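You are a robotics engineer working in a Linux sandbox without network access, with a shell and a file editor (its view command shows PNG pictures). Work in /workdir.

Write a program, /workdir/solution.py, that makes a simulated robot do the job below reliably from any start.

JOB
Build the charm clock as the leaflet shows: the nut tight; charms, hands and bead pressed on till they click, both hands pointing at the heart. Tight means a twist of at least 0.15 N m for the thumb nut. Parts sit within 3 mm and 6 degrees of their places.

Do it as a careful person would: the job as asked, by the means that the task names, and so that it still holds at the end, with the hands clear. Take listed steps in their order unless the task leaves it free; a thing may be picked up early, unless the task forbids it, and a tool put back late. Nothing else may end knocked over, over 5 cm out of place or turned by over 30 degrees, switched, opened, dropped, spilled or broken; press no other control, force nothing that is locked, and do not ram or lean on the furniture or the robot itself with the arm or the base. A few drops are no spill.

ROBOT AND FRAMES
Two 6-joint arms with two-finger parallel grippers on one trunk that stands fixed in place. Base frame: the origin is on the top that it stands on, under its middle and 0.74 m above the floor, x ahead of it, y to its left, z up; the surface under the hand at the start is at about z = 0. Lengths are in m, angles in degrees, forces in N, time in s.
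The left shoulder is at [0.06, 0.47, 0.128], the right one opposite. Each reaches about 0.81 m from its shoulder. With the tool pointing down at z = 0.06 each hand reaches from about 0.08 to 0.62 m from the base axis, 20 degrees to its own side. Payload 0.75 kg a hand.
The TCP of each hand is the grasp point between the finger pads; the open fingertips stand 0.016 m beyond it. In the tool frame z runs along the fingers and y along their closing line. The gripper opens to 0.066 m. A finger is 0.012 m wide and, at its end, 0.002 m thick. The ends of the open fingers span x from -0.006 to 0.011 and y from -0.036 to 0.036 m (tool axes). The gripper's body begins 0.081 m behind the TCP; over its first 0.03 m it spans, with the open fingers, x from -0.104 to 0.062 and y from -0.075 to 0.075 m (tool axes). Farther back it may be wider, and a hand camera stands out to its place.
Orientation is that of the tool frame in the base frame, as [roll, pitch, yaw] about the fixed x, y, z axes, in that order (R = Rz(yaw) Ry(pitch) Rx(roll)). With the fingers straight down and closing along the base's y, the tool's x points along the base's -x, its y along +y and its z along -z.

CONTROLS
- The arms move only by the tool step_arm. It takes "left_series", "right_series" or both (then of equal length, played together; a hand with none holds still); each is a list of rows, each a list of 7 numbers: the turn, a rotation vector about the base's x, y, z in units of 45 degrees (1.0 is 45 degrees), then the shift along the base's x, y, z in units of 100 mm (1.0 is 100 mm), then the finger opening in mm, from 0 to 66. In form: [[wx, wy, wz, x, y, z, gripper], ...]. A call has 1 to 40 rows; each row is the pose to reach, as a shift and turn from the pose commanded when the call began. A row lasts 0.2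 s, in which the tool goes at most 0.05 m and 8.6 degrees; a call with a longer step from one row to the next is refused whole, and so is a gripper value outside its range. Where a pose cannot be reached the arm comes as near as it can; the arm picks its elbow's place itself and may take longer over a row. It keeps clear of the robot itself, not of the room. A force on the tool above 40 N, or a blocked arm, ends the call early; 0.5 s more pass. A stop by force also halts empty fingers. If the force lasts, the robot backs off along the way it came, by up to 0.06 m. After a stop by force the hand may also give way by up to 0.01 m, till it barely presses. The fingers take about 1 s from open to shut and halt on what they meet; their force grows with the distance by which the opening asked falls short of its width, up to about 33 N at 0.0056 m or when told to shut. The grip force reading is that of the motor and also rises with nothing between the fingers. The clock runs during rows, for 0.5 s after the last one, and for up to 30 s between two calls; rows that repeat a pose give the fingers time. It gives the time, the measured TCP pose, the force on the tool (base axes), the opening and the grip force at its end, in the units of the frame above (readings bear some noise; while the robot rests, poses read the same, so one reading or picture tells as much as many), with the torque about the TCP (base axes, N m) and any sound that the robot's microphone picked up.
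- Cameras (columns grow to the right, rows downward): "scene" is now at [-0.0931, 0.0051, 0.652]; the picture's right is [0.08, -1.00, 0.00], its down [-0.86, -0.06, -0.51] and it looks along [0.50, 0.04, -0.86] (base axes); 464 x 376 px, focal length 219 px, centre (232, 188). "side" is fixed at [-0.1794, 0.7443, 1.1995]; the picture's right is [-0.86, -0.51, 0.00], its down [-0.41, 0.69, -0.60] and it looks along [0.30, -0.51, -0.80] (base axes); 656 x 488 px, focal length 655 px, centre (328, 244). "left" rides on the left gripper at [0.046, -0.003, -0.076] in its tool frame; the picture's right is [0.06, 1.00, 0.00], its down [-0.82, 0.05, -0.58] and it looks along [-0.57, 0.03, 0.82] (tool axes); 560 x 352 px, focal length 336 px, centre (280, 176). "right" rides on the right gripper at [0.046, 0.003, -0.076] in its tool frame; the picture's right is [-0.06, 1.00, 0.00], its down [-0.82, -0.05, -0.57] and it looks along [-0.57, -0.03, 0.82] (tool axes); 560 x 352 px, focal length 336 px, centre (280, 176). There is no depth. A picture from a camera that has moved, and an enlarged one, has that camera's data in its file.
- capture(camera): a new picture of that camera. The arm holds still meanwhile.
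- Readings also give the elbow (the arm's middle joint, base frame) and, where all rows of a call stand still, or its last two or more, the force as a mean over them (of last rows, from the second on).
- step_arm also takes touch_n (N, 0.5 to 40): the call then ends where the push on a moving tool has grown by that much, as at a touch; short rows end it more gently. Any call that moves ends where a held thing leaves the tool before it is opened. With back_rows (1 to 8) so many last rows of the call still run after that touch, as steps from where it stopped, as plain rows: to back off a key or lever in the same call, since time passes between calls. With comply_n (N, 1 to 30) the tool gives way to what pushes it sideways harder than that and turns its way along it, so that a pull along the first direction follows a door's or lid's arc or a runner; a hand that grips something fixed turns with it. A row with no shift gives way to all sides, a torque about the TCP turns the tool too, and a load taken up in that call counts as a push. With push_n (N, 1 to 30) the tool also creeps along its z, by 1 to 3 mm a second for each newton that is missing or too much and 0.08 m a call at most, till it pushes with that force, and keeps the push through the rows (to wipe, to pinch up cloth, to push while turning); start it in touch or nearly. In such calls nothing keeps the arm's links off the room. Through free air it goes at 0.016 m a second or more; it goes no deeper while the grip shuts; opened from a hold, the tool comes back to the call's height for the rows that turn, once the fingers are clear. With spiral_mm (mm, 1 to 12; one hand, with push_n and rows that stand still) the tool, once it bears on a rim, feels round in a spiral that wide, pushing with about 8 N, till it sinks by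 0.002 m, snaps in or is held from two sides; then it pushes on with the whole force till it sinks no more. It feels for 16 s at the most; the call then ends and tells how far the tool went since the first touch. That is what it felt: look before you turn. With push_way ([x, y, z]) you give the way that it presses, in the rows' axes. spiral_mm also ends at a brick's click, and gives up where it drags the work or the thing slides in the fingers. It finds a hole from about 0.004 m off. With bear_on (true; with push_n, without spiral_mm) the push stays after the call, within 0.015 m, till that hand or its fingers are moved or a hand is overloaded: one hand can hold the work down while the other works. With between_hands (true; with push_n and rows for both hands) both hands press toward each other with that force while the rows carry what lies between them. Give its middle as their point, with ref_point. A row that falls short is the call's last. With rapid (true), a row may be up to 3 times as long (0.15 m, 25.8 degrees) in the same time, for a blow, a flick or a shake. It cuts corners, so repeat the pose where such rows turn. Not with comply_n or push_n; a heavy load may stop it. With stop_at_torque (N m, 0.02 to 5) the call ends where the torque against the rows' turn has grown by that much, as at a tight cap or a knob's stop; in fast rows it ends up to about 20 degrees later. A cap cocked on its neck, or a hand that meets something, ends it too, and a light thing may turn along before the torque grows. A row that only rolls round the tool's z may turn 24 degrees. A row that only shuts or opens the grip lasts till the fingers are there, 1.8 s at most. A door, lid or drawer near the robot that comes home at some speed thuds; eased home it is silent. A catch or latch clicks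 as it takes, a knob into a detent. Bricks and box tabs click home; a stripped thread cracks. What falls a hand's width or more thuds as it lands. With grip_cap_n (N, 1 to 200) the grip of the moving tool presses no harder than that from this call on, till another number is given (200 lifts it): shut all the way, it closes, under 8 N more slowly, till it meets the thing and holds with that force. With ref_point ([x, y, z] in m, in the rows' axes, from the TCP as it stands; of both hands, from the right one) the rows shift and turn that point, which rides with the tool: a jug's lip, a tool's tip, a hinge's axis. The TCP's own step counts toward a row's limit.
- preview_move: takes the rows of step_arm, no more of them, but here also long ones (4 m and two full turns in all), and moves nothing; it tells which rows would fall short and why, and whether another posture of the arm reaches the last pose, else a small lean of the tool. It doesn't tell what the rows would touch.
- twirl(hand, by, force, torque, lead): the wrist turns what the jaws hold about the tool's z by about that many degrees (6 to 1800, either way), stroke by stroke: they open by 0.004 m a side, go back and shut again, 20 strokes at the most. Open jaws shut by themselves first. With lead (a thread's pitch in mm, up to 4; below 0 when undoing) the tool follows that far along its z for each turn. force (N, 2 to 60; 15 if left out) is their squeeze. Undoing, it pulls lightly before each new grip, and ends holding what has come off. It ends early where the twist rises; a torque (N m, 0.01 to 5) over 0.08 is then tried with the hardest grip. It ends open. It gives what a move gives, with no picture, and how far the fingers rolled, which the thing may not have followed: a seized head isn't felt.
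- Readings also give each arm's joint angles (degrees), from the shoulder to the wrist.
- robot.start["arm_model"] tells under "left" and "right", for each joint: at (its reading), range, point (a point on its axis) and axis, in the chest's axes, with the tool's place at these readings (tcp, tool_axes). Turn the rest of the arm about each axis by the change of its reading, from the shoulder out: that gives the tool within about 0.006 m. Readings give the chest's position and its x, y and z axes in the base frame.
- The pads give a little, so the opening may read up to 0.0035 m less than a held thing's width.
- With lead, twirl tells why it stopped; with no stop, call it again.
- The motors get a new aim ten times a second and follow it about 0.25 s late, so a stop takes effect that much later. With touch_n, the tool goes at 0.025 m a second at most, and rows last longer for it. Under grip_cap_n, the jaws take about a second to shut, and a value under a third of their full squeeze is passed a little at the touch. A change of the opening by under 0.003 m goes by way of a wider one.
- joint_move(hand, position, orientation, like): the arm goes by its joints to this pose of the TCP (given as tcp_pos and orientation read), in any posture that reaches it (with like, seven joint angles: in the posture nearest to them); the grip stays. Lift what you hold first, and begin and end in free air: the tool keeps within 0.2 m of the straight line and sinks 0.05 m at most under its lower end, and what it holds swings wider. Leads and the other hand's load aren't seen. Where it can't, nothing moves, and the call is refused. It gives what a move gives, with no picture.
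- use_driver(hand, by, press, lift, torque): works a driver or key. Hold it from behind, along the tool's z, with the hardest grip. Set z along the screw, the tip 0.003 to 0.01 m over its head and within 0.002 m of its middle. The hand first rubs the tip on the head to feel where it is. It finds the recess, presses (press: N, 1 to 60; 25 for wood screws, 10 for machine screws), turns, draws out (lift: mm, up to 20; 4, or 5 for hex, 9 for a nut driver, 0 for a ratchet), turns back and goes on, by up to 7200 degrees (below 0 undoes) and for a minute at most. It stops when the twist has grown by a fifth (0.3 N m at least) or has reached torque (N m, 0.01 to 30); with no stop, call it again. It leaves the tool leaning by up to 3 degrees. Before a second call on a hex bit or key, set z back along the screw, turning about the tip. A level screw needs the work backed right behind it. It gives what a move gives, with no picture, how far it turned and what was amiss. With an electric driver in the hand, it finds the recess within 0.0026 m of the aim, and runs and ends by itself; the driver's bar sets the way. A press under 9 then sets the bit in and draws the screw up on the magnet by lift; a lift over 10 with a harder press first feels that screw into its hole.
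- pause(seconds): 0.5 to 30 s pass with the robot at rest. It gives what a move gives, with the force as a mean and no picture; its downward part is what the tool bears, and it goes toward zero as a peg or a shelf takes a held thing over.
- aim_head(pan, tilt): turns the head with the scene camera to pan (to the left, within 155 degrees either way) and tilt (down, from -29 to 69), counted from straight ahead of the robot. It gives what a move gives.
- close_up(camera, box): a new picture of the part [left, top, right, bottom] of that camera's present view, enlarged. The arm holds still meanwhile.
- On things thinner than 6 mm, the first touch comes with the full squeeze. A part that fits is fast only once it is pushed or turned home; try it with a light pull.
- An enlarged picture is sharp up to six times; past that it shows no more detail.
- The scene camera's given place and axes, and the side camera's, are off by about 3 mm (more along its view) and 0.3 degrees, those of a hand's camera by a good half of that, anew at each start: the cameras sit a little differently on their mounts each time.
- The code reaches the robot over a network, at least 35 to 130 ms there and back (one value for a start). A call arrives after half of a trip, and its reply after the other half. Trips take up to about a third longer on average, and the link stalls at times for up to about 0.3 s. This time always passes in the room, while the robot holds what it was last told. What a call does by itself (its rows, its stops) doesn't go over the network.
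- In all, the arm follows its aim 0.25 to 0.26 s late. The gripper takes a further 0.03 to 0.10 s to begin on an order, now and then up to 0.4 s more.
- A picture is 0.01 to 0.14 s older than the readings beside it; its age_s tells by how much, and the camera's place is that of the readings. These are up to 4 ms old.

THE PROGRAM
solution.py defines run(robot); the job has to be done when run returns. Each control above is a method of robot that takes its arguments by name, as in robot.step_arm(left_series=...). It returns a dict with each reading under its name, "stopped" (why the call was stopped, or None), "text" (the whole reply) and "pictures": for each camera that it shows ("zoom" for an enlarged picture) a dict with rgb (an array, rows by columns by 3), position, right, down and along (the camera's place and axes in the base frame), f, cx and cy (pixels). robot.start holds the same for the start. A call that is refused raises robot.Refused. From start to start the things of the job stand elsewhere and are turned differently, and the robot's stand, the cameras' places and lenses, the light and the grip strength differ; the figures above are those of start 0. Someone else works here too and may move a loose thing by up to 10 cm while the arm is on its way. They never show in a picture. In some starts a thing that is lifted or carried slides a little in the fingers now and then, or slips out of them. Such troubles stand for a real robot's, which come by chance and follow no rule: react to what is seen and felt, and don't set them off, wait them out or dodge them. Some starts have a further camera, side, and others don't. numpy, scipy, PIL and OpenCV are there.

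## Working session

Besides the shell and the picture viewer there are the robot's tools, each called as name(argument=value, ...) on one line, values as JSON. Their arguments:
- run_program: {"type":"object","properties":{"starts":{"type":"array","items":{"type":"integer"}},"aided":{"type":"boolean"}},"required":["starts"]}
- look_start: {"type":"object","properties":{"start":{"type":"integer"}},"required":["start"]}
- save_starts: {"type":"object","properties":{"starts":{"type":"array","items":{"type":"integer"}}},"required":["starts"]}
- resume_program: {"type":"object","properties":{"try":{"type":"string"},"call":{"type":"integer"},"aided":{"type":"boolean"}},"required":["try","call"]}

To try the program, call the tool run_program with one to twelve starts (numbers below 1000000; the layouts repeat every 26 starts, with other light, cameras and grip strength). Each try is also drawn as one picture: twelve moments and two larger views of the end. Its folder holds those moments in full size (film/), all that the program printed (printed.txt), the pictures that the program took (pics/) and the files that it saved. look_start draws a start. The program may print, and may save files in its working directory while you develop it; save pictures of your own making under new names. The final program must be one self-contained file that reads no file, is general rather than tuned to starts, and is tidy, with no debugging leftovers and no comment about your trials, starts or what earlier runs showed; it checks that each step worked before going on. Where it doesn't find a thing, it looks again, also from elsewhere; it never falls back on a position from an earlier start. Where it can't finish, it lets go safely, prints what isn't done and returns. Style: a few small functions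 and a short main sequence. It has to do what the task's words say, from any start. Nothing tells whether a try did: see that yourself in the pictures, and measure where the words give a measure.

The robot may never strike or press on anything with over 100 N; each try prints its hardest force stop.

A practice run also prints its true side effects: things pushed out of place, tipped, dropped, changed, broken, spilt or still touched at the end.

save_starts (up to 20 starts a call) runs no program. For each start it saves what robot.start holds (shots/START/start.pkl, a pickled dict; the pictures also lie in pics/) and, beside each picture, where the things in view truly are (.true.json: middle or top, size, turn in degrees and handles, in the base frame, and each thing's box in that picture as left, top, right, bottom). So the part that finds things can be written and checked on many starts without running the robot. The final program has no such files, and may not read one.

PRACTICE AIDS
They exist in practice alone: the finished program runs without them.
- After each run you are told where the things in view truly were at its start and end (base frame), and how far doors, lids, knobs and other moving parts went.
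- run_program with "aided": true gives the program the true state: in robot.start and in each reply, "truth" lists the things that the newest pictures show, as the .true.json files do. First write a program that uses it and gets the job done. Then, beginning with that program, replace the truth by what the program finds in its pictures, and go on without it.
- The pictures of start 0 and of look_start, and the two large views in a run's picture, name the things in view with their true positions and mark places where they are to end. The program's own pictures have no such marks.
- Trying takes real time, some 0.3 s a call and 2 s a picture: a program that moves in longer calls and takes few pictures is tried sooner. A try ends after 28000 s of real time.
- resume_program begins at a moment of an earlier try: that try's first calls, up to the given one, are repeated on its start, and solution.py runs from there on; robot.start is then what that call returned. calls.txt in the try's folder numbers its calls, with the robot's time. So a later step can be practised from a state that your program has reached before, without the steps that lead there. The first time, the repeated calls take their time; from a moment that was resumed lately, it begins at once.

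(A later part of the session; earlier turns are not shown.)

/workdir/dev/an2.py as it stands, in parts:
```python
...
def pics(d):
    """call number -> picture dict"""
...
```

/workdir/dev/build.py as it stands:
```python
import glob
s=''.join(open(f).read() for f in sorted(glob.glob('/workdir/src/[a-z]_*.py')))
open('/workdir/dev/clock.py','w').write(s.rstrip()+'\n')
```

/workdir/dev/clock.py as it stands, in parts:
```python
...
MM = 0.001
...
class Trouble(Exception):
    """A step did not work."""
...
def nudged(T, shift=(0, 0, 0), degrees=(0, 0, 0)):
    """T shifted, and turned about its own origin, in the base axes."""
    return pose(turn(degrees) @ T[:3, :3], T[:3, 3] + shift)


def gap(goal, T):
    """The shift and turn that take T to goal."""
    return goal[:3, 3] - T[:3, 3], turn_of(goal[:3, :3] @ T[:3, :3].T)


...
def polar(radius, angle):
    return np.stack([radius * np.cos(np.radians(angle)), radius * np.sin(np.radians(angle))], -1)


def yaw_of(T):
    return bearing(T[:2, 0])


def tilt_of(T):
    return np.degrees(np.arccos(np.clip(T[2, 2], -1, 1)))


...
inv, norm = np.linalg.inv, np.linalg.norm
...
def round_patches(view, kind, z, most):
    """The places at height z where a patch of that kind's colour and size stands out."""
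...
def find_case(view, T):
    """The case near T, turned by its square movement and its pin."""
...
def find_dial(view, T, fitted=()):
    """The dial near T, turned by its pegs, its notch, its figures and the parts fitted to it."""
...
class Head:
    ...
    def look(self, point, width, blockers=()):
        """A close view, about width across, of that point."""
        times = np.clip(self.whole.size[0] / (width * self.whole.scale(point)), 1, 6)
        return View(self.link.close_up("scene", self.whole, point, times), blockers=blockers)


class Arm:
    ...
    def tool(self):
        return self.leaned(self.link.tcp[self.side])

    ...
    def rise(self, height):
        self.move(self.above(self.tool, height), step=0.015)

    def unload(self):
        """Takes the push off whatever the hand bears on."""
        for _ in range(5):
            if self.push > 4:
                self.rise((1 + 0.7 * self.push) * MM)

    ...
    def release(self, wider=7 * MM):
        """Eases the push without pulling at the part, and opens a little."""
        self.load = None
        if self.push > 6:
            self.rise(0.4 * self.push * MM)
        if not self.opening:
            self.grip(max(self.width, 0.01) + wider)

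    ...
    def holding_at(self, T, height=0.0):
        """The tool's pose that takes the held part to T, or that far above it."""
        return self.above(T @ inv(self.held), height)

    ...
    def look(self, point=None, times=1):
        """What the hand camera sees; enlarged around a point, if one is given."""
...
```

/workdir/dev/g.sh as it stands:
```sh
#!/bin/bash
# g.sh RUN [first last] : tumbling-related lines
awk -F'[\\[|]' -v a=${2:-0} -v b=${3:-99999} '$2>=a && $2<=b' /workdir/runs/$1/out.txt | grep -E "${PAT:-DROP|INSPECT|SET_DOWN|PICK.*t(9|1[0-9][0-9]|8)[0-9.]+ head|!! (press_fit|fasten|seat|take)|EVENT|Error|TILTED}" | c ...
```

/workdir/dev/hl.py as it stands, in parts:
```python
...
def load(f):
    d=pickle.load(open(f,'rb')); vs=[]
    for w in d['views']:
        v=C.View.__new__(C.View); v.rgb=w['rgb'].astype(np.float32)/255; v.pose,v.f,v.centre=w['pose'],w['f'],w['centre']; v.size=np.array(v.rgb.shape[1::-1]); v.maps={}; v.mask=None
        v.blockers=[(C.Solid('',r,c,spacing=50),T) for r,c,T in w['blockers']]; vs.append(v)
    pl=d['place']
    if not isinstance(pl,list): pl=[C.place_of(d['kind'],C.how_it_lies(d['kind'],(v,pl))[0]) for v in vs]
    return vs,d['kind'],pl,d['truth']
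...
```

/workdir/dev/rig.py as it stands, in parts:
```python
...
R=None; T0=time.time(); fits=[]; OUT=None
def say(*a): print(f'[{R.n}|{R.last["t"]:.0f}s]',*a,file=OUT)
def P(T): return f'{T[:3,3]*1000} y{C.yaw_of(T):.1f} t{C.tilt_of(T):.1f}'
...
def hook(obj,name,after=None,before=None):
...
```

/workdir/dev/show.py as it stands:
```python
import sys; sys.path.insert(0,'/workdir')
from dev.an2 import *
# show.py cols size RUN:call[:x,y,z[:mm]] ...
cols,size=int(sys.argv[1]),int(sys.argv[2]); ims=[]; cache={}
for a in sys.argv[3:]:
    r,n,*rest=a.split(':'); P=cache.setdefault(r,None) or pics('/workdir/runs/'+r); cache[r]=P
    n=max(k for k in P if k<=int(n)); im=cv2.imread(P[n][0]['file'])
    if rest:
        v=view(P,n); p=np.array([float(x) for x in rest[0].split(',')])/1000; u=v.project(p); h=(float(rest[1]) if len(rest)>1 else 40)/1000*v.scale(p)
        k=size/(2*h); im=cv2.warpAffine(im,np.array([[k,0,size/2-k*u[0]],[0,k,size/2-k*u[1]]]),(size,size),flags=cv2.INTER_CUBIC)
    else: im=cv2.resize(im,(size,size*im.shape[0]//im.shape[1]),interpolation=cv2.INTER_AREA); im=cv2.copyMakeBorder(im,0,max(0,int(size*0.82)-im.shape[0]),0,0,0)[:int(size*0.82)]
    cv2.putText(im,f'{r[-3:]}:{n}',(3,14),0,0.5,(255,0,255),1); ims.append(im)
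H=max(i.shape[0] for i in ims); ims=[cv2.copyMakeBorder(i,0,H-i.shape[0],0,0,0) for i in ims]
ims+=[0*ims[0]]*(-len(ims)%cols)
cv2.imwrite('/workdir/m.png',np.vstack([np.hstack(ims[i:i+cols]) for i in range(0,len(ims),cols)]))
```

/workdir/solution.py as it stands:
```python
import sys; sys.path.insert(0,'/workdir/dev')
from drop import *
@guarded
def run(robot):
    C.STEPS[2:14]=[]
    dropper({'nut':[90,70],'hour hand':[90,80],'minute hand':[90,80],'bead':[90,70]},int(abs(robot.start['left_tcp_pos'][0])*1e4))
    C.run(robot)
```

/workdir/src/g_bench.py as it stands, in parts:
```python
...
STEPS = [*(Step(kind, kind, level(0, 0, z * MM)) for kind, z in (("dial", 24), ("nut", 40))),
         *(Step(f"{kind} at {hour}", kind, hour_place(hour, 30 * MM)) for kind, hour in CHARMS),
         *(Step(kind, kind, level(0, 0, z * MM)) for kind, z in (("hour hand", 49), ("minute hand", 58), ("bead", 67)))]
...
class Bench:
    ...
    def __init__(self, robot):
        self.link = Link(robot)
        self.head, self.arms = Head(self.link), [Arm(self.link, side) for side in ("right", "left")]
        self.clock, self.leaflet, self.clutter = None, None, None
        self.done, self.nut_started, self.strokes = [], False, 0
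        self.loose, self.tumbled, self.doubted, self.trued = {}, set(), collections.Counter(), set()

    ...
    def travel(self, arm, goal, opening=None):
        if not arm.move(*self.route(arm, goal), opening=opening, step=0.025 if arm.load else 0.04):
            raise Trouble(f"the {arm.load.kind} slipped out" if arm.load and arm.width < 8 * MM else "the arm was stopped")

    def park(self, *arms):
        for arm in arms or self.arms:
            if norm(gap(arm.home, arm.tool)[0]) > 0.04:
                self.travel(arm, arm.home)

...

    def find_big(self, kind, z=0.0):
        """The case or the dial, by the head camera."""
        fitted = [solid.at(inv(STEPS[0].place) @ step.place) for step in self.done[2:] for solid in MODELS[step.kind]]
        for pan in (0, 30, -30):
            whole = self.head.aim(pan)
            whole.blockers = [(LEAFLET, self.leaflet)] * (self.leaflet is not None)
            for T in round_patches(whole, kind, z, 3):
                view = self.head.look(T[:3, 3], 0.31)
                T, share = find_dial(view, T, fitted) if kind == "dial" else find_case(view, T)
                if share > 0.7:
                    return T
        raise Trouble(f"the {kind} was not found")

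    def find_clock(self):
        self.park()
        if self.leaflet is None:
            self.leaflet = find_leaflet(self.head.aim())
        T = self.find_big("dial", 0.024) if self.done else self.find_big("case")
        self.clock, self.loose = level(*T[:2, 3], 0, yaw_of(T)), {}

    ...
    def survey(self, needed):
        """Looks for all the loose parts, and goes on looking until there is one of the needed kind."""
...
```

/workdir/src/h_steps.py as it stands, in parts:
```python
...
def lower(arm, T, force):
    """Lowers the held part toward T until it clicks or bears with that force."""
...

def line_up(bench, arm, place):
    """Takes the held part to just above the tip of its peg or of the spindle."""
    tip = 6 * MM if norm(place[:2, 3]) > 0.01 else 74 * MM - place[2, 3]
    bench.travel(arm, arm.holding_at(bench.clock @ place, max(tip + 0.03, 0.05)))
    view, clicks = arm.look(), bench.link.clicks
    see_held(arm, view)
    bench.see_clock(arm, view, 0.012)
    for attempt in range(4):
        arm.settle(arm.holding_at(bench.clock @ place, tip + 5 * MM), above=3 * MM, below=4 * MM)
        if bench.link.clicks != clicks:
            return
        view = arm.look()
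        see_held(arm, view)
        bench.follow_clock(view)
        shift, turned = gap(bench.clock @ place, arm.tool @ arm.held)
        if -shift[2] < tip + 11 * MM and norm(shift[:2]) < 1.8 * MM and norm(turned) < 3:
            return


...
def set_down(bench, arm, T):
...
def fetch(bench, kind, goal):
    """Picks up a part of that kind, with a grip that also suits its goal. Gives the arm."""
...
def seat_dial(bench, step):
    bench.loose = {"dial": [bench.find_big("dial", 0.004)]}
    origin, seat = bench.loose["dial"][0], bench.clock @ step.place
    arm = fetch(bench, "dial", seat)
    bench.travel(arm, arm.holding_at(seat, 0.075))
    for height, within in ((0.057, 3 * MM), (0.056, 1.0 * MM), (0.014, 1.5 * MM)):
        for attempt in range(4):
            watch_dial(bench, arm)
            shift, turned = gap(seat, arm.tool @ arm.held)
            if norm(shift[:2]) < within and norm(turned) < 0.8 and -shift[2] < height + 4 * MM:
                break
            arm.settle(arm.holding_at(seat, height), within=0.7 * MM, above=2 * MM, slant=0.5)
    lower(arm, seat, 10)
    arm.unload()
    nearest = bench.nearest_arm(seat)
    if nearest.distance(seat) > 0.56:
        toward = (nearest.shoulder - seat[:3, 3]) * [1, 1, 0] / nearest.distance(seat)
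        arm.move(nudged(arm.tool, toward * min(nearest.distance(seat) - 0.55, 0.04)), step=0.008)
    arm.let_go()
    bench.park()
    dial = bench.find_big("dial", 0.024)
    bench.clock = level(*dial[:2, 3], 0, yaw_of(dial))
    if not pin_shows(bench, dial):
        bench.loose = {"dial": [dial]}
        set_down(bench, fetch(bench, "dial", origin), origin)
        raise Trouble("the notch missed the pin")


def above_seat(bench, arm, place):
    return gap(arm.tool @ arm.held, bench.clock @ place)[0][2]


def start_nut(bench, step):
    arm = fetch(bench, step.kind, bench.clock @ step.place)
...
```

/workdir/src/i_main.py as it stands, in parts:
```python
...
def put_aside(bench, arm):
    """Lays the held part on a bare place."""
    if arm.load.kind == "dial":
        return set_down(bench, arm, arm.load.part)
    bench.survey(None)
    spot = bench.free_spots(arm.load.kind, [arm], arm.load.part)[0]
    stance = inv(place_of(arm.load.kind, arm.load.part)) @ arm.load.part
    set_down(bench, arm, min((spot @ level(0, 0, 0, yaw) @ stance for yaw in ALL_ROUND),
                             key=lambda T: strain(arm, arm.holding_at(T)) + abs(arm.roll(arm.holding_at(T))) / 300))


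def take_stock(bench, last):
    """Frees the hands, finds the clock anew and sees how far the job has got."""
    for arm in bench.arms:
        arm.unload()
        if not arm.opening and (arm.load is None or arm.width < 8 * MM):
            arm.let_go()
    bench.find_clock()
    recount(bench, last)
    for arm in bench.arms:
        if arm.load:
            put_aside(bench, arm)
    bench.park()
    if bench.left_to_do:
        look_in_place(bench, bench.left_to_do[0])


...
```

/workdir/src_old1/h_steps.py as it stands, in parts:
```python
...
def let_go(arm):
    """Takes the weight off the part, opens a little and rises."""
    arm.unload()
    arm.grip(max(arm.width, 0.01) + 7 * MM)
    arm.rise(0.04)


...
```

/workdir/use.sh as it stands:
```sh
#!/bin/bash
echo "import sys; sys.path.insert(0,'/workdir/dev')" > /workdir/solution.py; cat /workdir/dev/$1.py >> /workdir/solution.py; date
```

```bash
cd /workdir && cat > /tmp/e5.py <<'E'
import sys; sys.path.insert(0,'/workdir')
from dev.ed import *
sub('src/g_bench.py','self.clock, self.leaflet, self.clutter = None, None, None','self.clock, self.leaflet, self.clutter, self.dial_origin = None, None, None, None')
sub('src/h_steps.py','''    origin, seat = bench.loose["dial"][0], bench.clock @ step.place
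''','''    seat = bench.clock @ step.place
    if bench.dial_origin is None:
        bench.dial_origin = bench.loose["dial"][0]
''')
sub('src/h_steps.py','''    lower(arm, seat, 10)
    arm.unload()
''','''    lower(arm, seat, 10)
    if above_seat(bench, arm, step.place) > 15 * MM:
        raise Trouble("the dial did not go down the spindle")
    arm.unload()
''')
sub('src/h_steps.py','''        bench.loose = {"dial": [dial]}
        set_down(bench, fetch(bench, "dial", origin), origin)
        raise Trouble("the notch missed the pin")
''','''        raise Trouble("the notch missed the pin")
''')
sub('src/h_steps.py','''def above_seat(bench, arm, place):
    return gap(arm.tool @ arm.held, bench.clock @ place)[0][2]


''','')
sub('src/h_steps.py','''def line_up(''','''def above_seat(bench, arm, place):
    return gap(arm.tool @ arm.held, bench.clock @ place)[0][2]


def line_up(''')
sub('src/i_main.py','''        return set_down(bench, arm, arm.load.part)
    bench.survey(None)''','''        return set_down(bench, arm, bench.dial_origin)
    bench.survey(None)''')
sub('src/i_main.py','''def take_stock(''','''def uncover_case(bench):
    """Takes a dial that lies unseated on the case back to where it first lay."""
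    bench.park()
    dial = bench.find_big("dial", 0.02)
    if norm(gap(dial, bench.clock)[0][:2]) < 0.195:
        bench.loose = {"dial": [dial]}
        put_aside(bench, fetch(bench, "dial", bench.dial_origin))


def take_stock(''')
sub('src/i_main.py','''            arm.let_go()
    bench.find_clock()
''','''            arm.let_go()
    if not bench.done and bench.dial_origin is not None and not any(arm.load for arm in bench.arms):
        uncover_case(bench)
    bench.find_clock()
''')
E
python3 /tmp/e5.py && python3 dev/build.py && cat > dev/t9.py <<'E'
from rig import *
import rig
@guarded
def run(robot):
    C.STEPS[1:]=[]
    seed=int(abs(robot.start['left_tcp_pos'][0])*1e4); rng=np.random.default_rng(seed)
    todo=list(rng.permutation([0.16,0.11,0.07,0.03])[:3]); fetch=C.fetch
    def f(b,kind,goal):
        arm=fetch(b,kind,goal)
        if not todo or np.linalg.norm(goal[:2,3]-b.clock[:2,3])>0.01: return arm
        d=todo.pop(0); v=(b.dial_origin-goal)[:3,3]*[1,1,0]; v*=d/np.linalg.norm(v)
        b.travel(arm,arm.holding_at(C.nudged(goal,v),0.085)); say('DROP dial',d,P(arm.tool@arm.held)); arm.release(0.02); arm.rise(0.06)
        raise C.Trouble('dropped on purpose')
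    C.fetch=f
    def fb(r,b,kind,*a):
        say('BIG',kind,P(r),[(np.array(t['centre'])*1000,t['yaw'],t['tilt']) for t in rig.R.log[-1][3].get('truth') or [] if t['name']=='clock '+kind])
    hook(C.Bench,'find_big',fb)
    C.run(robot)
E
./use.sh t9
```

```text
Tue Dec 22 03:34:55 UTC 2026
```

run_program(starts=[2,5,12], aided=true)

```text
start 2: the program ran to its end; ended at 153 s after 192 calls; force stops 0; side effects: none; picture: runs/044_start2/film.png
truly, at the start (base frame, m): clock case middle [0.343, -0.039, 0.037], turned -89.0 degrees; clock dial middle [0.265, 0.302, 0.016], turned 104.0 degrees; thumb nut middle [0.245, -0.267, 0.005], turned 166.0 degrees; flower charm middle [0.059, -0.177, 0.006], turned 87.0 degrees; star charm middle [0.108, -0.229, 0.006], turned 79.0 degrees; flower charm middle [0.062, -0.339, 0.006], turned 81.0 degrees; heart charm middle [0.337, -0.508, 0.006], turned -179.0 degrees; flower charm middle [0.291, -0.218, 0.006], turned -70.0 degrees; flower charm middle [0.309, -0.314, 0.006], turned -21.0 degrees; star charm middle [0.232, -0.33, 0.006], turned -67.0 degrees; flower charm middle [0.196, -0.414, 0.006], turned -62.0 degrees; flower charm middle [0.381, -0.219, 0.006], turned 20.0 degrees; star charm middle [0.222, -0.184, 0.006], turned 118.0 degrees; flower charm middle [0.383, -0.381, 0.006], turned -141.0 degrees; flower charm middle [0.38, -0.462, 0.006], turned -85.0 degrees; hour hand middle [0.172, 0.076, 0.005], turned 16.0 degrees
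truly, at the end (base frame, m): clock case middle [0.343, -0.039, 0.037], turned -89.0 degrees; clock dial middle [0.321, 0.035, 0.048], turned -91.0 degrees; thumb nut middle [0.245, -0.267, 0.005], turned 166.0 degrees; flower charm middle [0.059, -0.177, 0.006], turned 87.0 degrees; star charm middle [0.108, -0.229, 0.006], turned 79.0 degrees; flower charm middle [0.062, -0.339, 0.006], turned 81.0 degrees; heart charm middle [0.337, -0.508, 0.006], turned -179.0 degrees; flower charm middle [0.291, -0.218, 0.006], turned -70.0 degrees; flower charm middle [0.309, -0.314, 0.006], turned -21.0 degrees; star charm middle [0.232, -0.33, 0.006], turned -67.0 degrees; flower charm middle [0.196, -0.414, 0.006], turned -62.0 degrees; flower charm middle [0.381, -0.219, 0.006], turned 20.0 degrees; star charm middle [0.222, -0.184, 0.006], turned 118.0 degrees; flower charm middle [0.383, -0.381, 0.006], turned -141.0 degrees; flower charm middle [0.38, -0.462, 0.006], turned -85.0 degrees; hour hand middle [0.172, 0.076, 0.005], turned 16.0 degrees
dial: dropped on purpose
dial: dropped on purpose
dial: the dial was not found
dial: the dial was not found
dial: the dial was not found
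dial: the dial was not found
dial: the dial was not found
dial: the dial was not found
dial: the dial was not found
dial: the dial was not found
Not done: dial

start 5: the program ran to its end; ended at 184 s after 226 calls; force stops 0; side effects: none; picture: runs/044_start5/film.png
truly, at the start (base frame, m): clock case middle [0.339, -0.013, 0.037], turned -91.0 degrees; clock dial middle [0.291, 0.347, 0.017], turned 84.0 degrees; thumb nut middle [0.177, 0.126, 0.005], turned -35.0 degrees; flower charm middle [0.27, -0.159, 0.006], turned -154.0 degrees; star charm middle [0.113, -0.16, 0.006], turned 12.0 degrees; flower charm middle [0.209, -0.247, 0.006], turned -119.0 degrees; heart charm middle [0.174, -0.427, 0.006], turned -174.0 degrees; flower charm middle [0.362, -0.191, 0.006], turned -136.0 degrees; flower charm middle [0.279, -0.262, 0.006], turned -65.0 degrees; star charm middle [0.331, -0.35, 0.006], turned -29.0 degrees; flower charm middle [0.277, -0.382, 0.006], turned 45.0 degrees; flower charm middle [0.436, -0.2, 0.006], turned 99.0 degrees; star charm middle [0.432, -0.258, 0.006], turned 168.0 degrees; flower charm middle [0.389, -0.337, 0.006], turned 51.0 degrees; flower charm middle [0.326, -0.46, 0.006], turned 131.0 degrees; hour hand middle [0.225, 0.252, 0.005], turned -30.0 degrees
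truly, at the end (base frame, m): clock case middle [0.339, -0.013, 0.037], turned -91.0 degrees; clock dial middle [0.334, 0.062, 0.049], turned -93.0 degrees; thumb nut middle [0.177, 0.126, 0.005], turned -35.0 degrees; flower charm middle [0.27, -0.159, 0.006], turned -154.0 degrees; star charm middle [0.113, -0.16, 0.006], turned 12.0 degrees; flower charm middle [0.209, -0.247, 0.006], turned -119.0 degrees; heart charm middle [0.174, -0.427, 0.006], turned -174.0 degrees; flower charm middle [0.362, -0.191, 0.006], turned -136.0 degrees; flower charm middle [0.279, -0.262, 0.006], turned -65.0 degrees; star charm middle [0.331, -0.35, 0.006], turned -29.0 degrees; flower charm middle [0.277, -0.382, 0.006], turned 45.0 degrees; flower charm middle [0.436, -0.2, 0.006], turned 99.0 degrees; star charm middle [0.432, -0.258, 0.006], turned 168.0 degrees; flower charm middle [0.389, -0.337, 0.006], turned 51.0 degrees; flower charm middle [0.326, -0.46, 0.006], turned 131.0 degrees; hour hand middle [0.22, 0.254, 0.005], turned -44.0 degrees
dial: dropped on purpose
dial: dropped on purpose
dial: dropped on purpose
dial: the dial was not found
dial: the dial was not found
dial: the dial was not found
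dial: the dial was not found
dial: the dial was not found
dial: the dial was not found
dial: the dial was not found
Not done: dial

start 12: the program ran to its end; ended at 178 s after 195 calls; force stops 0; side effects: none; picture: runs/044_start12/film.png
truly, at the start (base frame, m): clock case middle [0.326, 0.03, 0.037], turned -85.0 degrees; clock dial middle [0.184, 0.283, 0.021], turned -3.0 degrees; thumb nut middle [0.409, 0.191, 0.005], turned -55.0 degrees; flower charm middle [0.112, 0.007, 0.006], turned 110.0 degrees; star charm middle [0.151, -0.209, 0.006], turned -102.0 degrees; flower charm middle [0.034, -0.227, 0.006], turned -73.0 degrees; heart charm middle [0.268, -0.346, 0.006], turned -29.0 degrees; flower charm middle [0.306, -0.128, 0.006], turned 87.0 degrees; flower charm middle [0.384, -0.216, 0.006], turned -39.0 degrees; star charm middle [0.254, -0.29, 0.006], turned -73.0 degrees; flower charm middle [0.176, -0.361, 0.006], turned 76.0 degrees; flower charm middle [0.3, -0.199, 0.006], turned 100.0 degrees; star charm middle [0.429, -0.133, 0.006], turned -141.0 degrees; flower charm middle [0.385, -0.287, 0.006], turned 53.0 degrees; flower charm middle [0.288, -0.455, 0.006], turned -86.0 degrees; centre bead middle [0.345, -0.17, 0.006], turned -119.0 degrees
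truly, at the end (base frame, m): clock case middle [0.326, 0.03, 0.037], turned -85.0 degrees; clock dial middle [0.327, 0.031, 0.032], turned -86.0 degrees; thumb nut middle [0.409, 0.191, 0.005], turned -55.0 degrees; flower charm middle [0.112, 0.007, 0.006], turned 110.0 degrees; star charm middle [0.151, -0.209, 0.006], turned -102.0 degrees; flower charm middle [0.034, -0.227, 0.006], turned -73.0 degrees; heart charm middle [0.268, -0.346, 0.006], turned -29.0 degrees; flower charm middle [0.306, -0.128, 0.006], turned 87.0 degrees; flower charm middle [0.384, -0.216, 0.006], turned -39.0 degrees; star charm middle [0.254, -0.29, 0.006], turned -73.0 degrees; flower charm middle [0.176, -0.361, 0.006], turned 76.0 degrees; flower charm middle [0.3, -0.199, 0.006], turned 100.0 degrees; star charm middle [0.429, -0.133, 0.006], turned -141.0 degrees; flower charm middle [0.385, -0.287, 0.006], turned 53.0 degrees; flower charm middle [0.288, -0.455, 0.006], turned -86.0 degrees; hour hand middle [0.195, 0.254, 0.005], turned -22.0 degrees
dial: dropped on purpose
dial: dropped on purpose
dial: dropped on purpose
The clock is built.
```

```bash
cd /workdir && for r in 2 5 12; do echo == $r; PAT="DROP|BIG dial|!! (seat|take)|EVENT" dev/g.sh 044_start$r | head -14| cut -c1-125; done; python3 - <<'E'
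import re,subprocess
a=[]
for r in (2,5,12):
    L=open(f'/workdir/runs/044_start{r}/out.txt').read()
    for m in re.finditer(r'\[(\d+)\|\d+s\] DROP',L): a.append(f'044_start{r}:{int(m[1])+6}')
subprocess.run(['python3','dev/show.py','4','380',*a])
E
```

```text
== 2
[11|4s] BIG dial [263.9 299.8   4.2] y-166.3 t4.8 [(array([265.0, 302.0,  16.0]), 104.0, 5)]
[24|23s] DROP dial 0.11 [313.5  73.4  99.9] y1.5 t2.0
[26|26s] !! seat_dial dropped on purpose
[30|33s] BIG dial [308.6  71.2  18.8] y2.2 t6.9 [(array([310.0,  73.0,  30.0]), -88.0, 7)]
[57|63s] BIG dial [262.4 296.2   4.4] y-168.4 t4.9 [(array([264.0, 298.0,  16.0]), 101.0, 5)]
[69|79s] DROP dial 0.07 [323.8  31.4 101.0] y1.2 t2.2
[71|83s] !! seat_dial dropped on purpose
[87|95s] !! take_stock the dial was not found
[102|103s] !! take_stock the dial was not found
[117|110s] !! take_stock the dial was not found
[132|119s] !! take_stock the dial was not found
[147|127s] !! take_stock the dial was not found
[162|136s] !! take_stock the dial was not found
[177|144s] !! take_stock the dial was not found
== 5
[11|6s] BIG dial [289.5 348.7   9.6] y174.3 t5.4 [(array([291.0, 347.0,  17.0]), 84.0, 5)]
[23|25s] DROP dial 0.16 [314.3 153.5 102.1] y-1.2 t1.5
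[25|27s] !! seat_dial dropped on purpose
[28|30s] BIG dial [303.9 180.0  13.7] y2.1 t7.7 [(array([304.0, 178.0,  21.0]), -89.0, 8)]
[58|59s] BIG dial [287.0 356.3   9.1] y177.8 t5.1 [(array([289.0, 355.0,  17.0]), 88.0, 5)]
[73|77s] DROP dial 0.07 [328.3  63.1 102.6] y-0.8 t2.0
[75|80s] !! seat_dial dropped on purpose
[78|83s] BIG dial [327.0 101.0  21.5] y-2.1 t12.2 [(array([328.0, 100.0,  29.0]), -93.0, 12)]
[106|111s] BIG dial [289.8 356.5   9.8] y175.7 t5.6 [(array([291.0, 355.0,  18.0]), 85.0, 6)]
[119|128s] DROP dial 0.03 [332.7  24.4 100.9] y-0.7 t1.5
[121|130s] !! seat_dial dropped on purpose
[136|138s] !! take_stock the dial was not found
[151|146s] !! take_stock the dial was not found
[166|153s] !! take_stock the dial was not found
== 12
[11|6s] BIG dial [184.9 280.3   9.9] y86.5 t2.7 [(array([184.0, 283.0,  21.0]), -3.0, 3)]
[24|22s] DROP dial 0.07 [290.4  91.0 103.3] y5.5 t1.5
[26|24s] !! seat_dial dropped on purpose
[34|29s] BIG dial [288.6 102.7  34.4] y1.0 t22.6 [(array([288.0, 109.0,  46.0]), -92.0, 23)]
[61|55s] BIG dial [190.6 282.1  10.1] y81.6 t2.7 [(array([190.0, 284.0,  21.0]), -8.0, 3)]
[72|67s] DROP dial 0.16 [242.9 171.1 103.0] y5.3 t1.0
[74|70s] !! seat_dial dropped on purpose
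[77|72s] BIG dial [246.4 171.7  16.2] y0.7 t4.4 [(array([246.0, 175.0,  28.0]), -89.0, 5)]
[105|97s] BIG dial [189.8 284.3  10.1] y81.7 t2.7 [(array([189.0, 287.0,  21.0]), -8.0, 3)]
[117|110s] DROP dial 0.03 [308.3  56.4 100.0] y5.4 t1.2
[119|113s] !! seat_dial dropped on purpose
[122|116s] BIG dial [257.1 143.0  14.1] y-5.2 t9.9 [(array([257.0, 147.0,  26.0]), -96.0, 10)]
[148|139s] BIG dial [191.4 281.2  10.3] y81.6 t2.7 [(array([190.0, 284.0,  21.0]), -8.0, 3)]
[194|178s] BIG dial [325.5  27.6  19.7] y4.1 t0.2 [(array([327.0,  31.0,  32.0]), -86.0, 0)]
```

View /workdir/m.png

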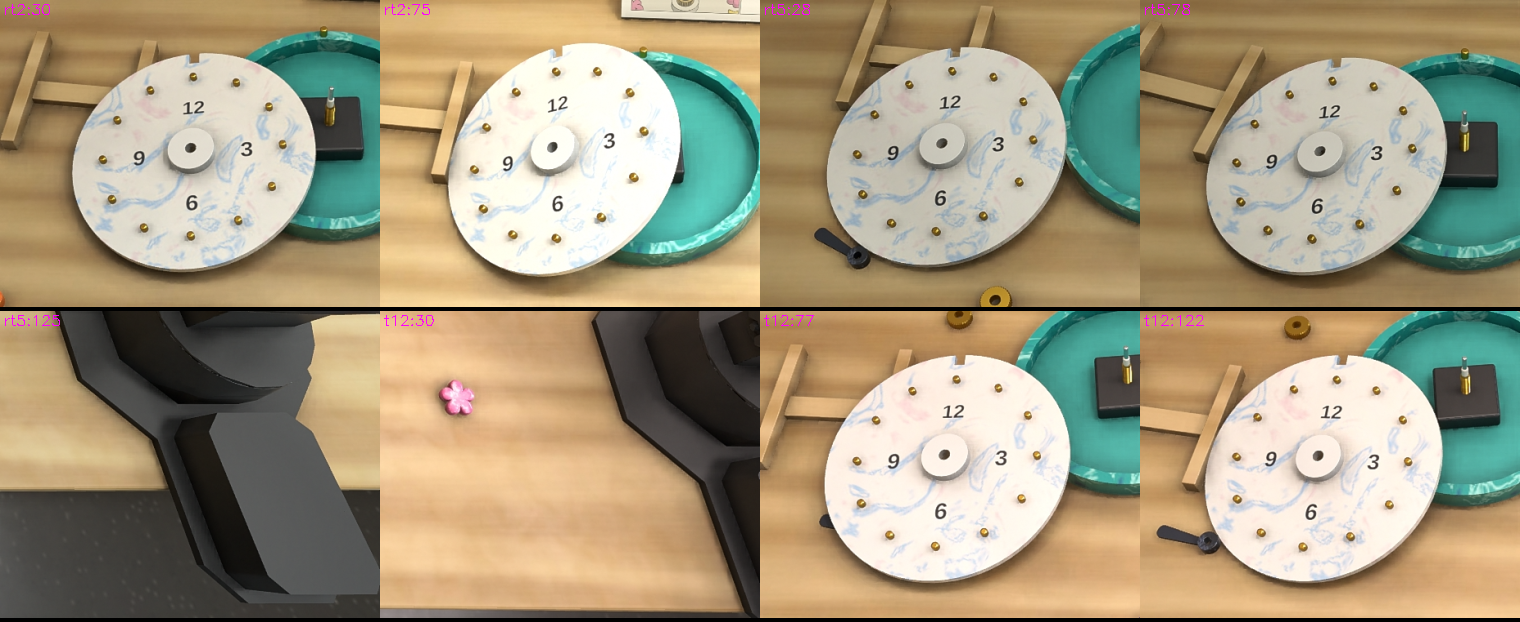

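```bash
cd /workdir && cat > /tmp/e6.py <<'E'
import sys; sys.path.insert(0,'/workdir')
from dev.ed import *
sub('src/g_bench.py','''    def find_big(self, kind, z=0.0):
        """The case or the dial, by the head camera."""
''','''    def find_big(self, kind, z=0.0, leaning=False):
        """The case or the dial, by the head camera. A dial that has fallen may be leaning steeply."""
        leans = [(0, 0, 0), *((*polar(24, a), 0) for a in range(0, 360 * leaning, 60))]
''')
sub('src/g_bench.py','''            for T in round_patches(whole, kind, z, 3):
                view = self.head.look(T[:3, 3], 0.31)
                T, share = find_dial(view, T, fitted) if kind == "dial" else find_case(view, T)
                if share > 0.7:
                    return T
''','''            for patch in round_patches(whole, kind, z, 3):
                view = self.head.look(patch[:3, 3], 0.31)
                T, share = find_case(view, patch) if kind == "case" else max(
                    (find_dial(view, nudged(patch, degrees=lean), fitted) for lean in leans), key=lambda f: f[1])
                if share > 0.7:
                    return T
''')
sub('src/i_main.py','bench.find_big("dial", 0.02)','bench.find_big("dial", 0.025, leaning=True)')
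E
python3 /tmp/e6.py && python3 dev/build.py && cat > /tmp/fd.py <<'E'
import sys; sys.path.insert(0,'/workdir')
from dev.an2 import *
import time
for r,n in [('044_start2',75),('044_start5',124),('044_start12',29),('044_start2',30),('044_start5',78)]:
    P=pics('/workdir/runs/'+r); k0=max(k for k in P if k<=n and 'box' not in P[k][2]); w=view(P,k0); ps=C.round_patches(w,'dial',0.025,3)
    v=view(P,k0+1); t=time.time()
    print(r,k0,[p[:2,3]*1000 for p in ps])
    for lean in [(0,0,0),*((*C.polar(24,a),0) for a in range(0,360,60))]:
        T,s=C.find_dial(v,C.nudged(ps[0],degrees=lean)); print('   ',(T[:3,3]*1000).round(),f'y{C.yaw_of(T):.0f} t{C.tilt_of(T):.0f} {s:.2f}',end='')
    print(f' {time.time()-t:.1f}s')
E
python3 /tmp/fd.py
```

```text
044_start2 74 [array([329.26,  22.1 ]), array([ -20.35, -297.02]), array([-27.01, 297.47])]
    [307.  -2.  75.] y119 t4 0.22    [359.  41. -23.] y114 t21 0.21    [344.  37.   7.] y119 t16 0.17    [358.  36.  20.] y64 t21 0.20    [320.  31.  38.] y1 t24 0.99    [320.  31.  38.] y1 t24 0.99    [353.  37.   4.] y-179 t5 0.18 1.0s
044_start5 123 [array([343.74,  54.35]), array([  25.16, -300.62]), array([ -49.35, -535.77])]
    [349.  38.  33.] y-160 t5 0.22    [334.  32.  33.] y-49 t16 0.16    [347.  70.  41.] y163 t18 0.18    [374.  64.  -0.] y4 t21 0.20    [334.  61.  42.] y-2 t25 0.99    [330.  70.  64.] y32 t17 0.29    [327.  30.  43.] y-60 t11 0.22 1.0s
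044_start12 28 [array([299.33, 103.59]), array([ 576.35, -187.74]), array([ -23.66, -301.63])]
    [284. 108.  52.] y1 t12 0.34    [319. 107.  26.] y171 t14 0.18    [304. 113.  20.] y-180 t22 0.17    [308. 107.  10.] y98 t23 0.18    [289. 103.  35.] y1 t23 0.98    [289. 103.  35.] y1 t23 0.98    [289. 104.  37.] y1 t21 0.62 1.0s
044_start2 29 [array([305.24,  71.59]), array([ -20.35, -297.02]), array([-27.01, 297.47])]
    [309.  71.  19.] y2 t7 0.98    [338.  67.  -1.] y148 t16 0.24    [333.  70.  -8.] y7 t4 0.30    [308.  71.  25.] y94 t22 0.20    [309.  71.  19.] y2 t7 0.98    [309.  71.  19.] y2 t7 0.98    [309.  71.  19.] y2 t7 0.98 1.0s
044_start5 77 [array([331.11,  95.31]), array([  25.16, -300.62]), array([ -49.35, -535.77])]
    [327. 101.  21.] y-2 t12 0.98    [369. 107. -10.] y178 t16 0.26    [352. 103.  19.] y-118 t19 0.20    [378. 118.  -6.] y40 t20 0.20    [327. 101.  21.] y-2 t12 0.98    [327. 102.  24.] y88 t10 0.56    [327. 103.  32.] y88 t9 0.45 1.0s
```

```bash
cd /workdir && cat > /tmp/e7.py <<'E'
import sys; sys.path.insert(0,'/workdir')
from dev.ed import *
sub('src/g_bench.py','''    def find_big(self, kind, z=0.0, leaning=False):
        """The case or the dial, by the head camera. A dial that has fallen may be leaning steeply."""
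        leans = [(0, 0, 0), *((*polar(24, a), 0) for a in range(0, 360 * leaning, 60))]
''','''    def find_big(self, kind, z=0.0):
        """The case or the dial, by the head camera. Until the dial is seated, it may lean steeply on something."""
        leans = [(0, 0, 0), *((*polar(24, a), 0) for a in range(0, 360, 30) if not self.done)]
''')
sub('src/i_main.py','bench.find_big("dial", 0.025, leaning=True)','bench.find_big("dial", 0.025)')
sub('dev/t9.py','C.STEPS[1:]=[]','C.STEPS[2:]=[]; flip=[1]')
sub('dev/t9.py','[0.16,0.11,0.07,0.03])[:3]','[0.07,0.03,0.012])[:2]')
sub('dev/t9.py','''        arm=fetch(b,kind,goal)
''','''        if kind=='nut' and flip:
            flip.pop(); b.survey('nut'); b.loose['nut'][0]=b.loose['nut'][0]@C.NUT_OVER; b.tumbled.add('nut')
        arm=fetch(b,kind,goal)
        if kind=='nut': return arm
''')
sub('dev/t9.py','def fb(r,b,kind,*a)','def fb(r,b,kind,*a,**k)')
E
python3 /tmp/e7.py && python3 dev/build.py && ./use.sh t9
```

```text
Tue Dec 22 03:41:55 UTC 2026
```

run_program(starts=[2,5,133], aided=true)

```text
start 2: the program ran to its end; ended at 614 s after 502 calls; force stops 0; side effects: none; picture: runs/045_start2/film.png
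truly, at the start (base frame, m): clock case middle [0.343, -0.039, 0.037], turned -89.0 degrees; clock dial middle [0.265, 0.302, 0.016], turned 104.0 degrees; thumb nut middle [0.245, -0.267, 0.005], turned 166.0 degrees; flower charm middle [0.059, -0.177, 0.006], turned 87.0 degrees; star charm middle [0.108, -0.229, 0.006], turned 79.0 degrees; flower charm middle [0.062, -0.339, 0.006], turned 81.0 degrees; heart charm middle [0.337, -0.508, 0.006], turned -179.0 degrees; flower charm middle [0.291, -0.218, 0.006], turned -70.0 degrees; flower charm middle [0.309, -0.314, 0.006], turned -21.0 degrees; star charm middle [0.232, -0.33, 0.006], turned -67.0 degrees; flower charm middle [0.196, -0.414, 0.006], turned -62.0 degrees; flower charm middle [0.381, -0.219, 0.006], turned 20.0 degrees; star charm middle [0.222, -0.184, 0.006], turned 118.0 degrees; flower charm middle [0.383, -0.381, 0.006], turned -141.0 degrees; flower charm middle [0.38, -0.462, 0.006], turned -85.0 degrees; hour hand middle [0.172, 0.076, 0.005], turned 16.0 degrees
truly, at the end (base frame, m): clock case middle [0.338, -0.049, 0.037], turned -79.0 degrees; clock dial middle [0.337, -0.049, 0.032], turned -79.0 degrees; thumb nut middle [0.338, -0.049, 0.044], turned 153.0 degrees; flower charm middle [0.059, -0.177, 0.006], turned 87.0 degrees; star charm middle [0.108, -0.229, 0.006], turned 79.0 degrees; flower charm middle [0.062, -0.339, 0.006], turned 81.0 degrees; heart charm middle [0.337, -0.508, 0.006], turned -179.0 degrees; flower charm middle [0.291, -0.218, 0.006], turned -70.0 degrees; flower charm middle [0.309, -0.314, 0.006], turned -21.0 degrees; star charm middle [0.232, -0.33, 0.006], turned -67.0 degrees; flower charm middle [0.196, -0.414, 0.006], turned -62.0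 degrees; flower charm middle [0.381, -0.219, 0.006], turned 20.0 degrees; star charm middle [0.222, -0.184, 0.006], turned 118.0 degrees; flower charm middle [0.383, -0.381, 0.006], turned -141.0 degrees; flower charm middle [0.38, -0.462, 0.006], turned -85.0 degrees; hour hand middle [0.172, 0.076, 0.005], turned 16.0 degrees
dial: dropped on purpose
dial: dropped on purpose
nut: the nut met no thread and has to be turned over
The clock is built.

start 5: the program ran to its end; ended at 568 s after 500 calls; force stops 0; side effects: none; picture: runs/045_start5/film.png
truly, at the start (base frame, m): clock case middle [0.339, -0.013, 0.037], turned -91.0 degrees; clock dial middle [0.291, 0.347, 0.017], turned 84.0 degrees; thumb nut middle [0.177, 0.126, 0.005], turned -35.0 degrees; flower charm middle [0.27, -0.159, 0.006], turned -154.0 degrees; star charm middle [0.113, -0.16, 0.006], turned 12.0 degrees; flower charm middle [0.209, -0.247, 0.006], turned -119.0 degrees; heart charm middle [0.174, -0.427, 0.006], turned -174.0 degrees; flower charm middle [0.362, -0.191, 0.006], turned -136.0 degrees; flower charm middle [0.279, -0.262, 0.006], turned -65.0 degrees; star charm middle [0.331, -0.35, 0.006], turned -29.0 degrees; flower charm middle [0.277, -0.382, 0.006], turned 45.0 degrees; flower charm middle [0.436, -0.2, 0.006], turned 99.0 degrees; star charm middle [0.432, -0.258, 0.006], turned 168.0 degrees; flower charm middle [0.389, -0.337, 0.006], turned 51.0 degrees; flower charm middle [0.326, -0.46, 0.006], turned 131.0 degrees; hour hand middle [0.225, 0.252, 0.005], turned -30.0 degrees
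truly, at the end (base frame, m): clock case middle [0.334, -0.025, 0.037], turned -80.0 degrees; clock dial middle [0.335, -0.024, 0.032], turned -80.0 degrees; thumb nut middle [0.334, -0.025, 0.044], turned -115.0 degrees; flower charm middle [0.27, -0.159, 0.006], turned -154.0 degrees; star charm middle [0.113, -0.16, 0.006], turned 12.0 degrees; flower charm middle [0.209, -0.247, 0.006], turned -119.0 degrees; heart charm middle [0.174, -0.427, 0.006], turned -174.0 degrees; flower charm middle [0.362, -0.191, 0.006], turned -136.0 degrees; flower charm middle [0.279, -0.262, 0.006], turned -65.0 degrees; star charm middle [0.331, -0.35, 0.006], turned -29.0 degrees; flower charm middle [0.277, -0.382, 0.006], turned 45.0 degrees; flower charm middle [0.436, -0.2, 0.006], turned 99.0 degrees; star charm middle [0.432, -0.258, 0.006], turned 168.0 degrees; flower charm middle [0.389, -0.337, 0.006], turned 51.0 degrees; flower charm middle [0.326, -0.46, 0.006], turned 131.0 degrees; hour hand middle [0.225, 0.252, 0.005], turned -30.0 degrees
dial: dropped on purpose
dial: dropped on purpose
nut: the nut met no thread and has to be turned over
The clock is built.

start 133: the program ran to its end; ended at 645 s after 582 calls; force stops 0; side effects: none; picture: runs/045_start133/film.png
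truly, at the start (base frame, m): clock case middle [0.205, -0.023, 0.037], turned -88.0 degrees; clock dial middle [0.343, 0.289, 0.02], turned 6.0 degrees; thumb nut middle [0.111, 0.172, 0.005], turned -151.0 degrees; flower charm middle [0.178, -0.199, 0.006], turned -17.0 degrees; star charm middle [0.18, -0.258, 0.006], turned -157.0 degrees; flower charm middle [0.099, -0.242, 0.006], turned 112.0 degrees; heart charm middle [0.171, -0.396, 0.006], turned 118.0 degrees; flower charm middle [0.254, -0.183, 0.006], turned 55.0 degrees; flower charm middle [0.261, -0.25, 0.006], turned -23.0 degrees; star charm middle [0.235, -0.31, 0.006], turned 84.0 degrees; flower charm middle [0.254, -0.368, 0.006], turned -180.0 degrees; flower charm middle [0.398, -0.172, 0.006], turned 125.0 degrees; star charm middle [0.316, -0.25, 0.006], turned 166.0 degrees; flower charm middle [0.396, -0.307, 0.006], turned -155.0 degrees; flower charm middle [0.298, -0.331, 0.006], turned -85.0 degrees; hour hand middle [0.17, 0.193, 0.005], turned -8.0 degrees
truly, at the end (base frame, m): clock case middle [0.2, -0.011, 0.037], turned -84.0 degrees; clock dial middle [0.2, -0.011, 0.032], turned -84.0 degrees; thumb nut middle [0.2, -0.011, 0.044], turned -92.0 degrees; flower charm middle [0.178, -0.199, 0.006], turned -17.0 degrees; star charm middle [0.18, -0.258, 0.006], turned -157.0 degrees; flower charm middle [0.099, -0.242, 0.006], turned 112.0 degrees; heart charm middle [0.171, -0.396, 0.006], turned 118.0 degrees; flower charm middle [0.254, -0.183, 0.006], turned 55.0 degrees; flower charm middle [0.261, -0.25, 0.006], turned -23.0 degrees; star charm middle [0.235, -0.31, 0.006], turned 84.0 degrees; flower charm middle [0.254, -0.368, 0.006], turned -180.0 degrees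; flower charm middle [0.398, -0.172, 0.006], turned 125.0 degrees; star charm middle [0.316, -0.25, 0.006], turned 166.0 degrees; flower charm middle [0.396, -0.307, 0.006], turned -155.0 degrees; flower charm middle [0.298, -0.331, 0.006], turned -85.0 degrees; hour hand middle [0.167, 0.242, 0.005], turned -37.0 degrees
dial: dropped on purpose
dial: dropped on purpose
nut: the nut met no thread and has to be turned over
nut: the nut slipped out
nut: the nut met no thread and has to be turned over
The clock is built.
```

```bash
cd /workdir && cp -r src src_bak045 && cat dev/sum.py dev/final.py | head -60; ./use.sh full
```

```text
"""summary of runs: python3 dev/sum.py 027 028 ..."""
import sys,glob,re
for a in sys.argv[1:]:
  for d in sorted(glob.glob(f'/workdir/runs/{a}*')):
    try: L=open(d+'/out.txt').read().split('\n')
    except Exception: continue
    print('=====',d.split('/')[-1],'done',sum('] DONE' in l for l in L),'lowers',sum('lower from' in l for l in L),'relay/aside',sum('SET_DOWN' in l for l in L),L[-2][:60])
    seen=None
    for l in L:
        if re.search(r'SPIRAL|AIMED|EVENT|TILTED|SLID|Traceback|Error|!! (press_fit|seat_dial|fasten_nut|take_stock)|pin_shows False',l) or 'out of reach, ' in l and 0: print('  ',l[:170])
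"""end state from the truth in aided logs"""
import sys,glob,pickle,numpy as np
def wrap(a,p): return (a+p/2)%p-p/2
for a in sys.argv[1:]:
  for d in sorted(glob.glob(f'/workdir/runs/{a}*')):
    try: L=pickle.load(open(d+'/log.pkl','rb'))
    except Exception: continue
    for e in L[::-1]:
        T=e[3].get('truth') or []
        if len(T)>8 and any(t['name']=='clock case' for t in T): break
    else: continue
    c=next(t for t in T if t['name']=='clock case'); out=[]
    for t in T:
        if 'charm' in t['name'] or 'hand' in t['name'] or 'dial' in t['name']:
            p=72 if t['name'][:4] in('star','flow') else 360
            out.append(f"{t['name'][:2]}{wrap(t['yaw']-c['yaw'],p):+.0f}")
    print(d.split('/')[-1],e[0],'/',L[-1][0],' '.join(out))
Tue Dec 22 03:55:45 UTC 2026
```

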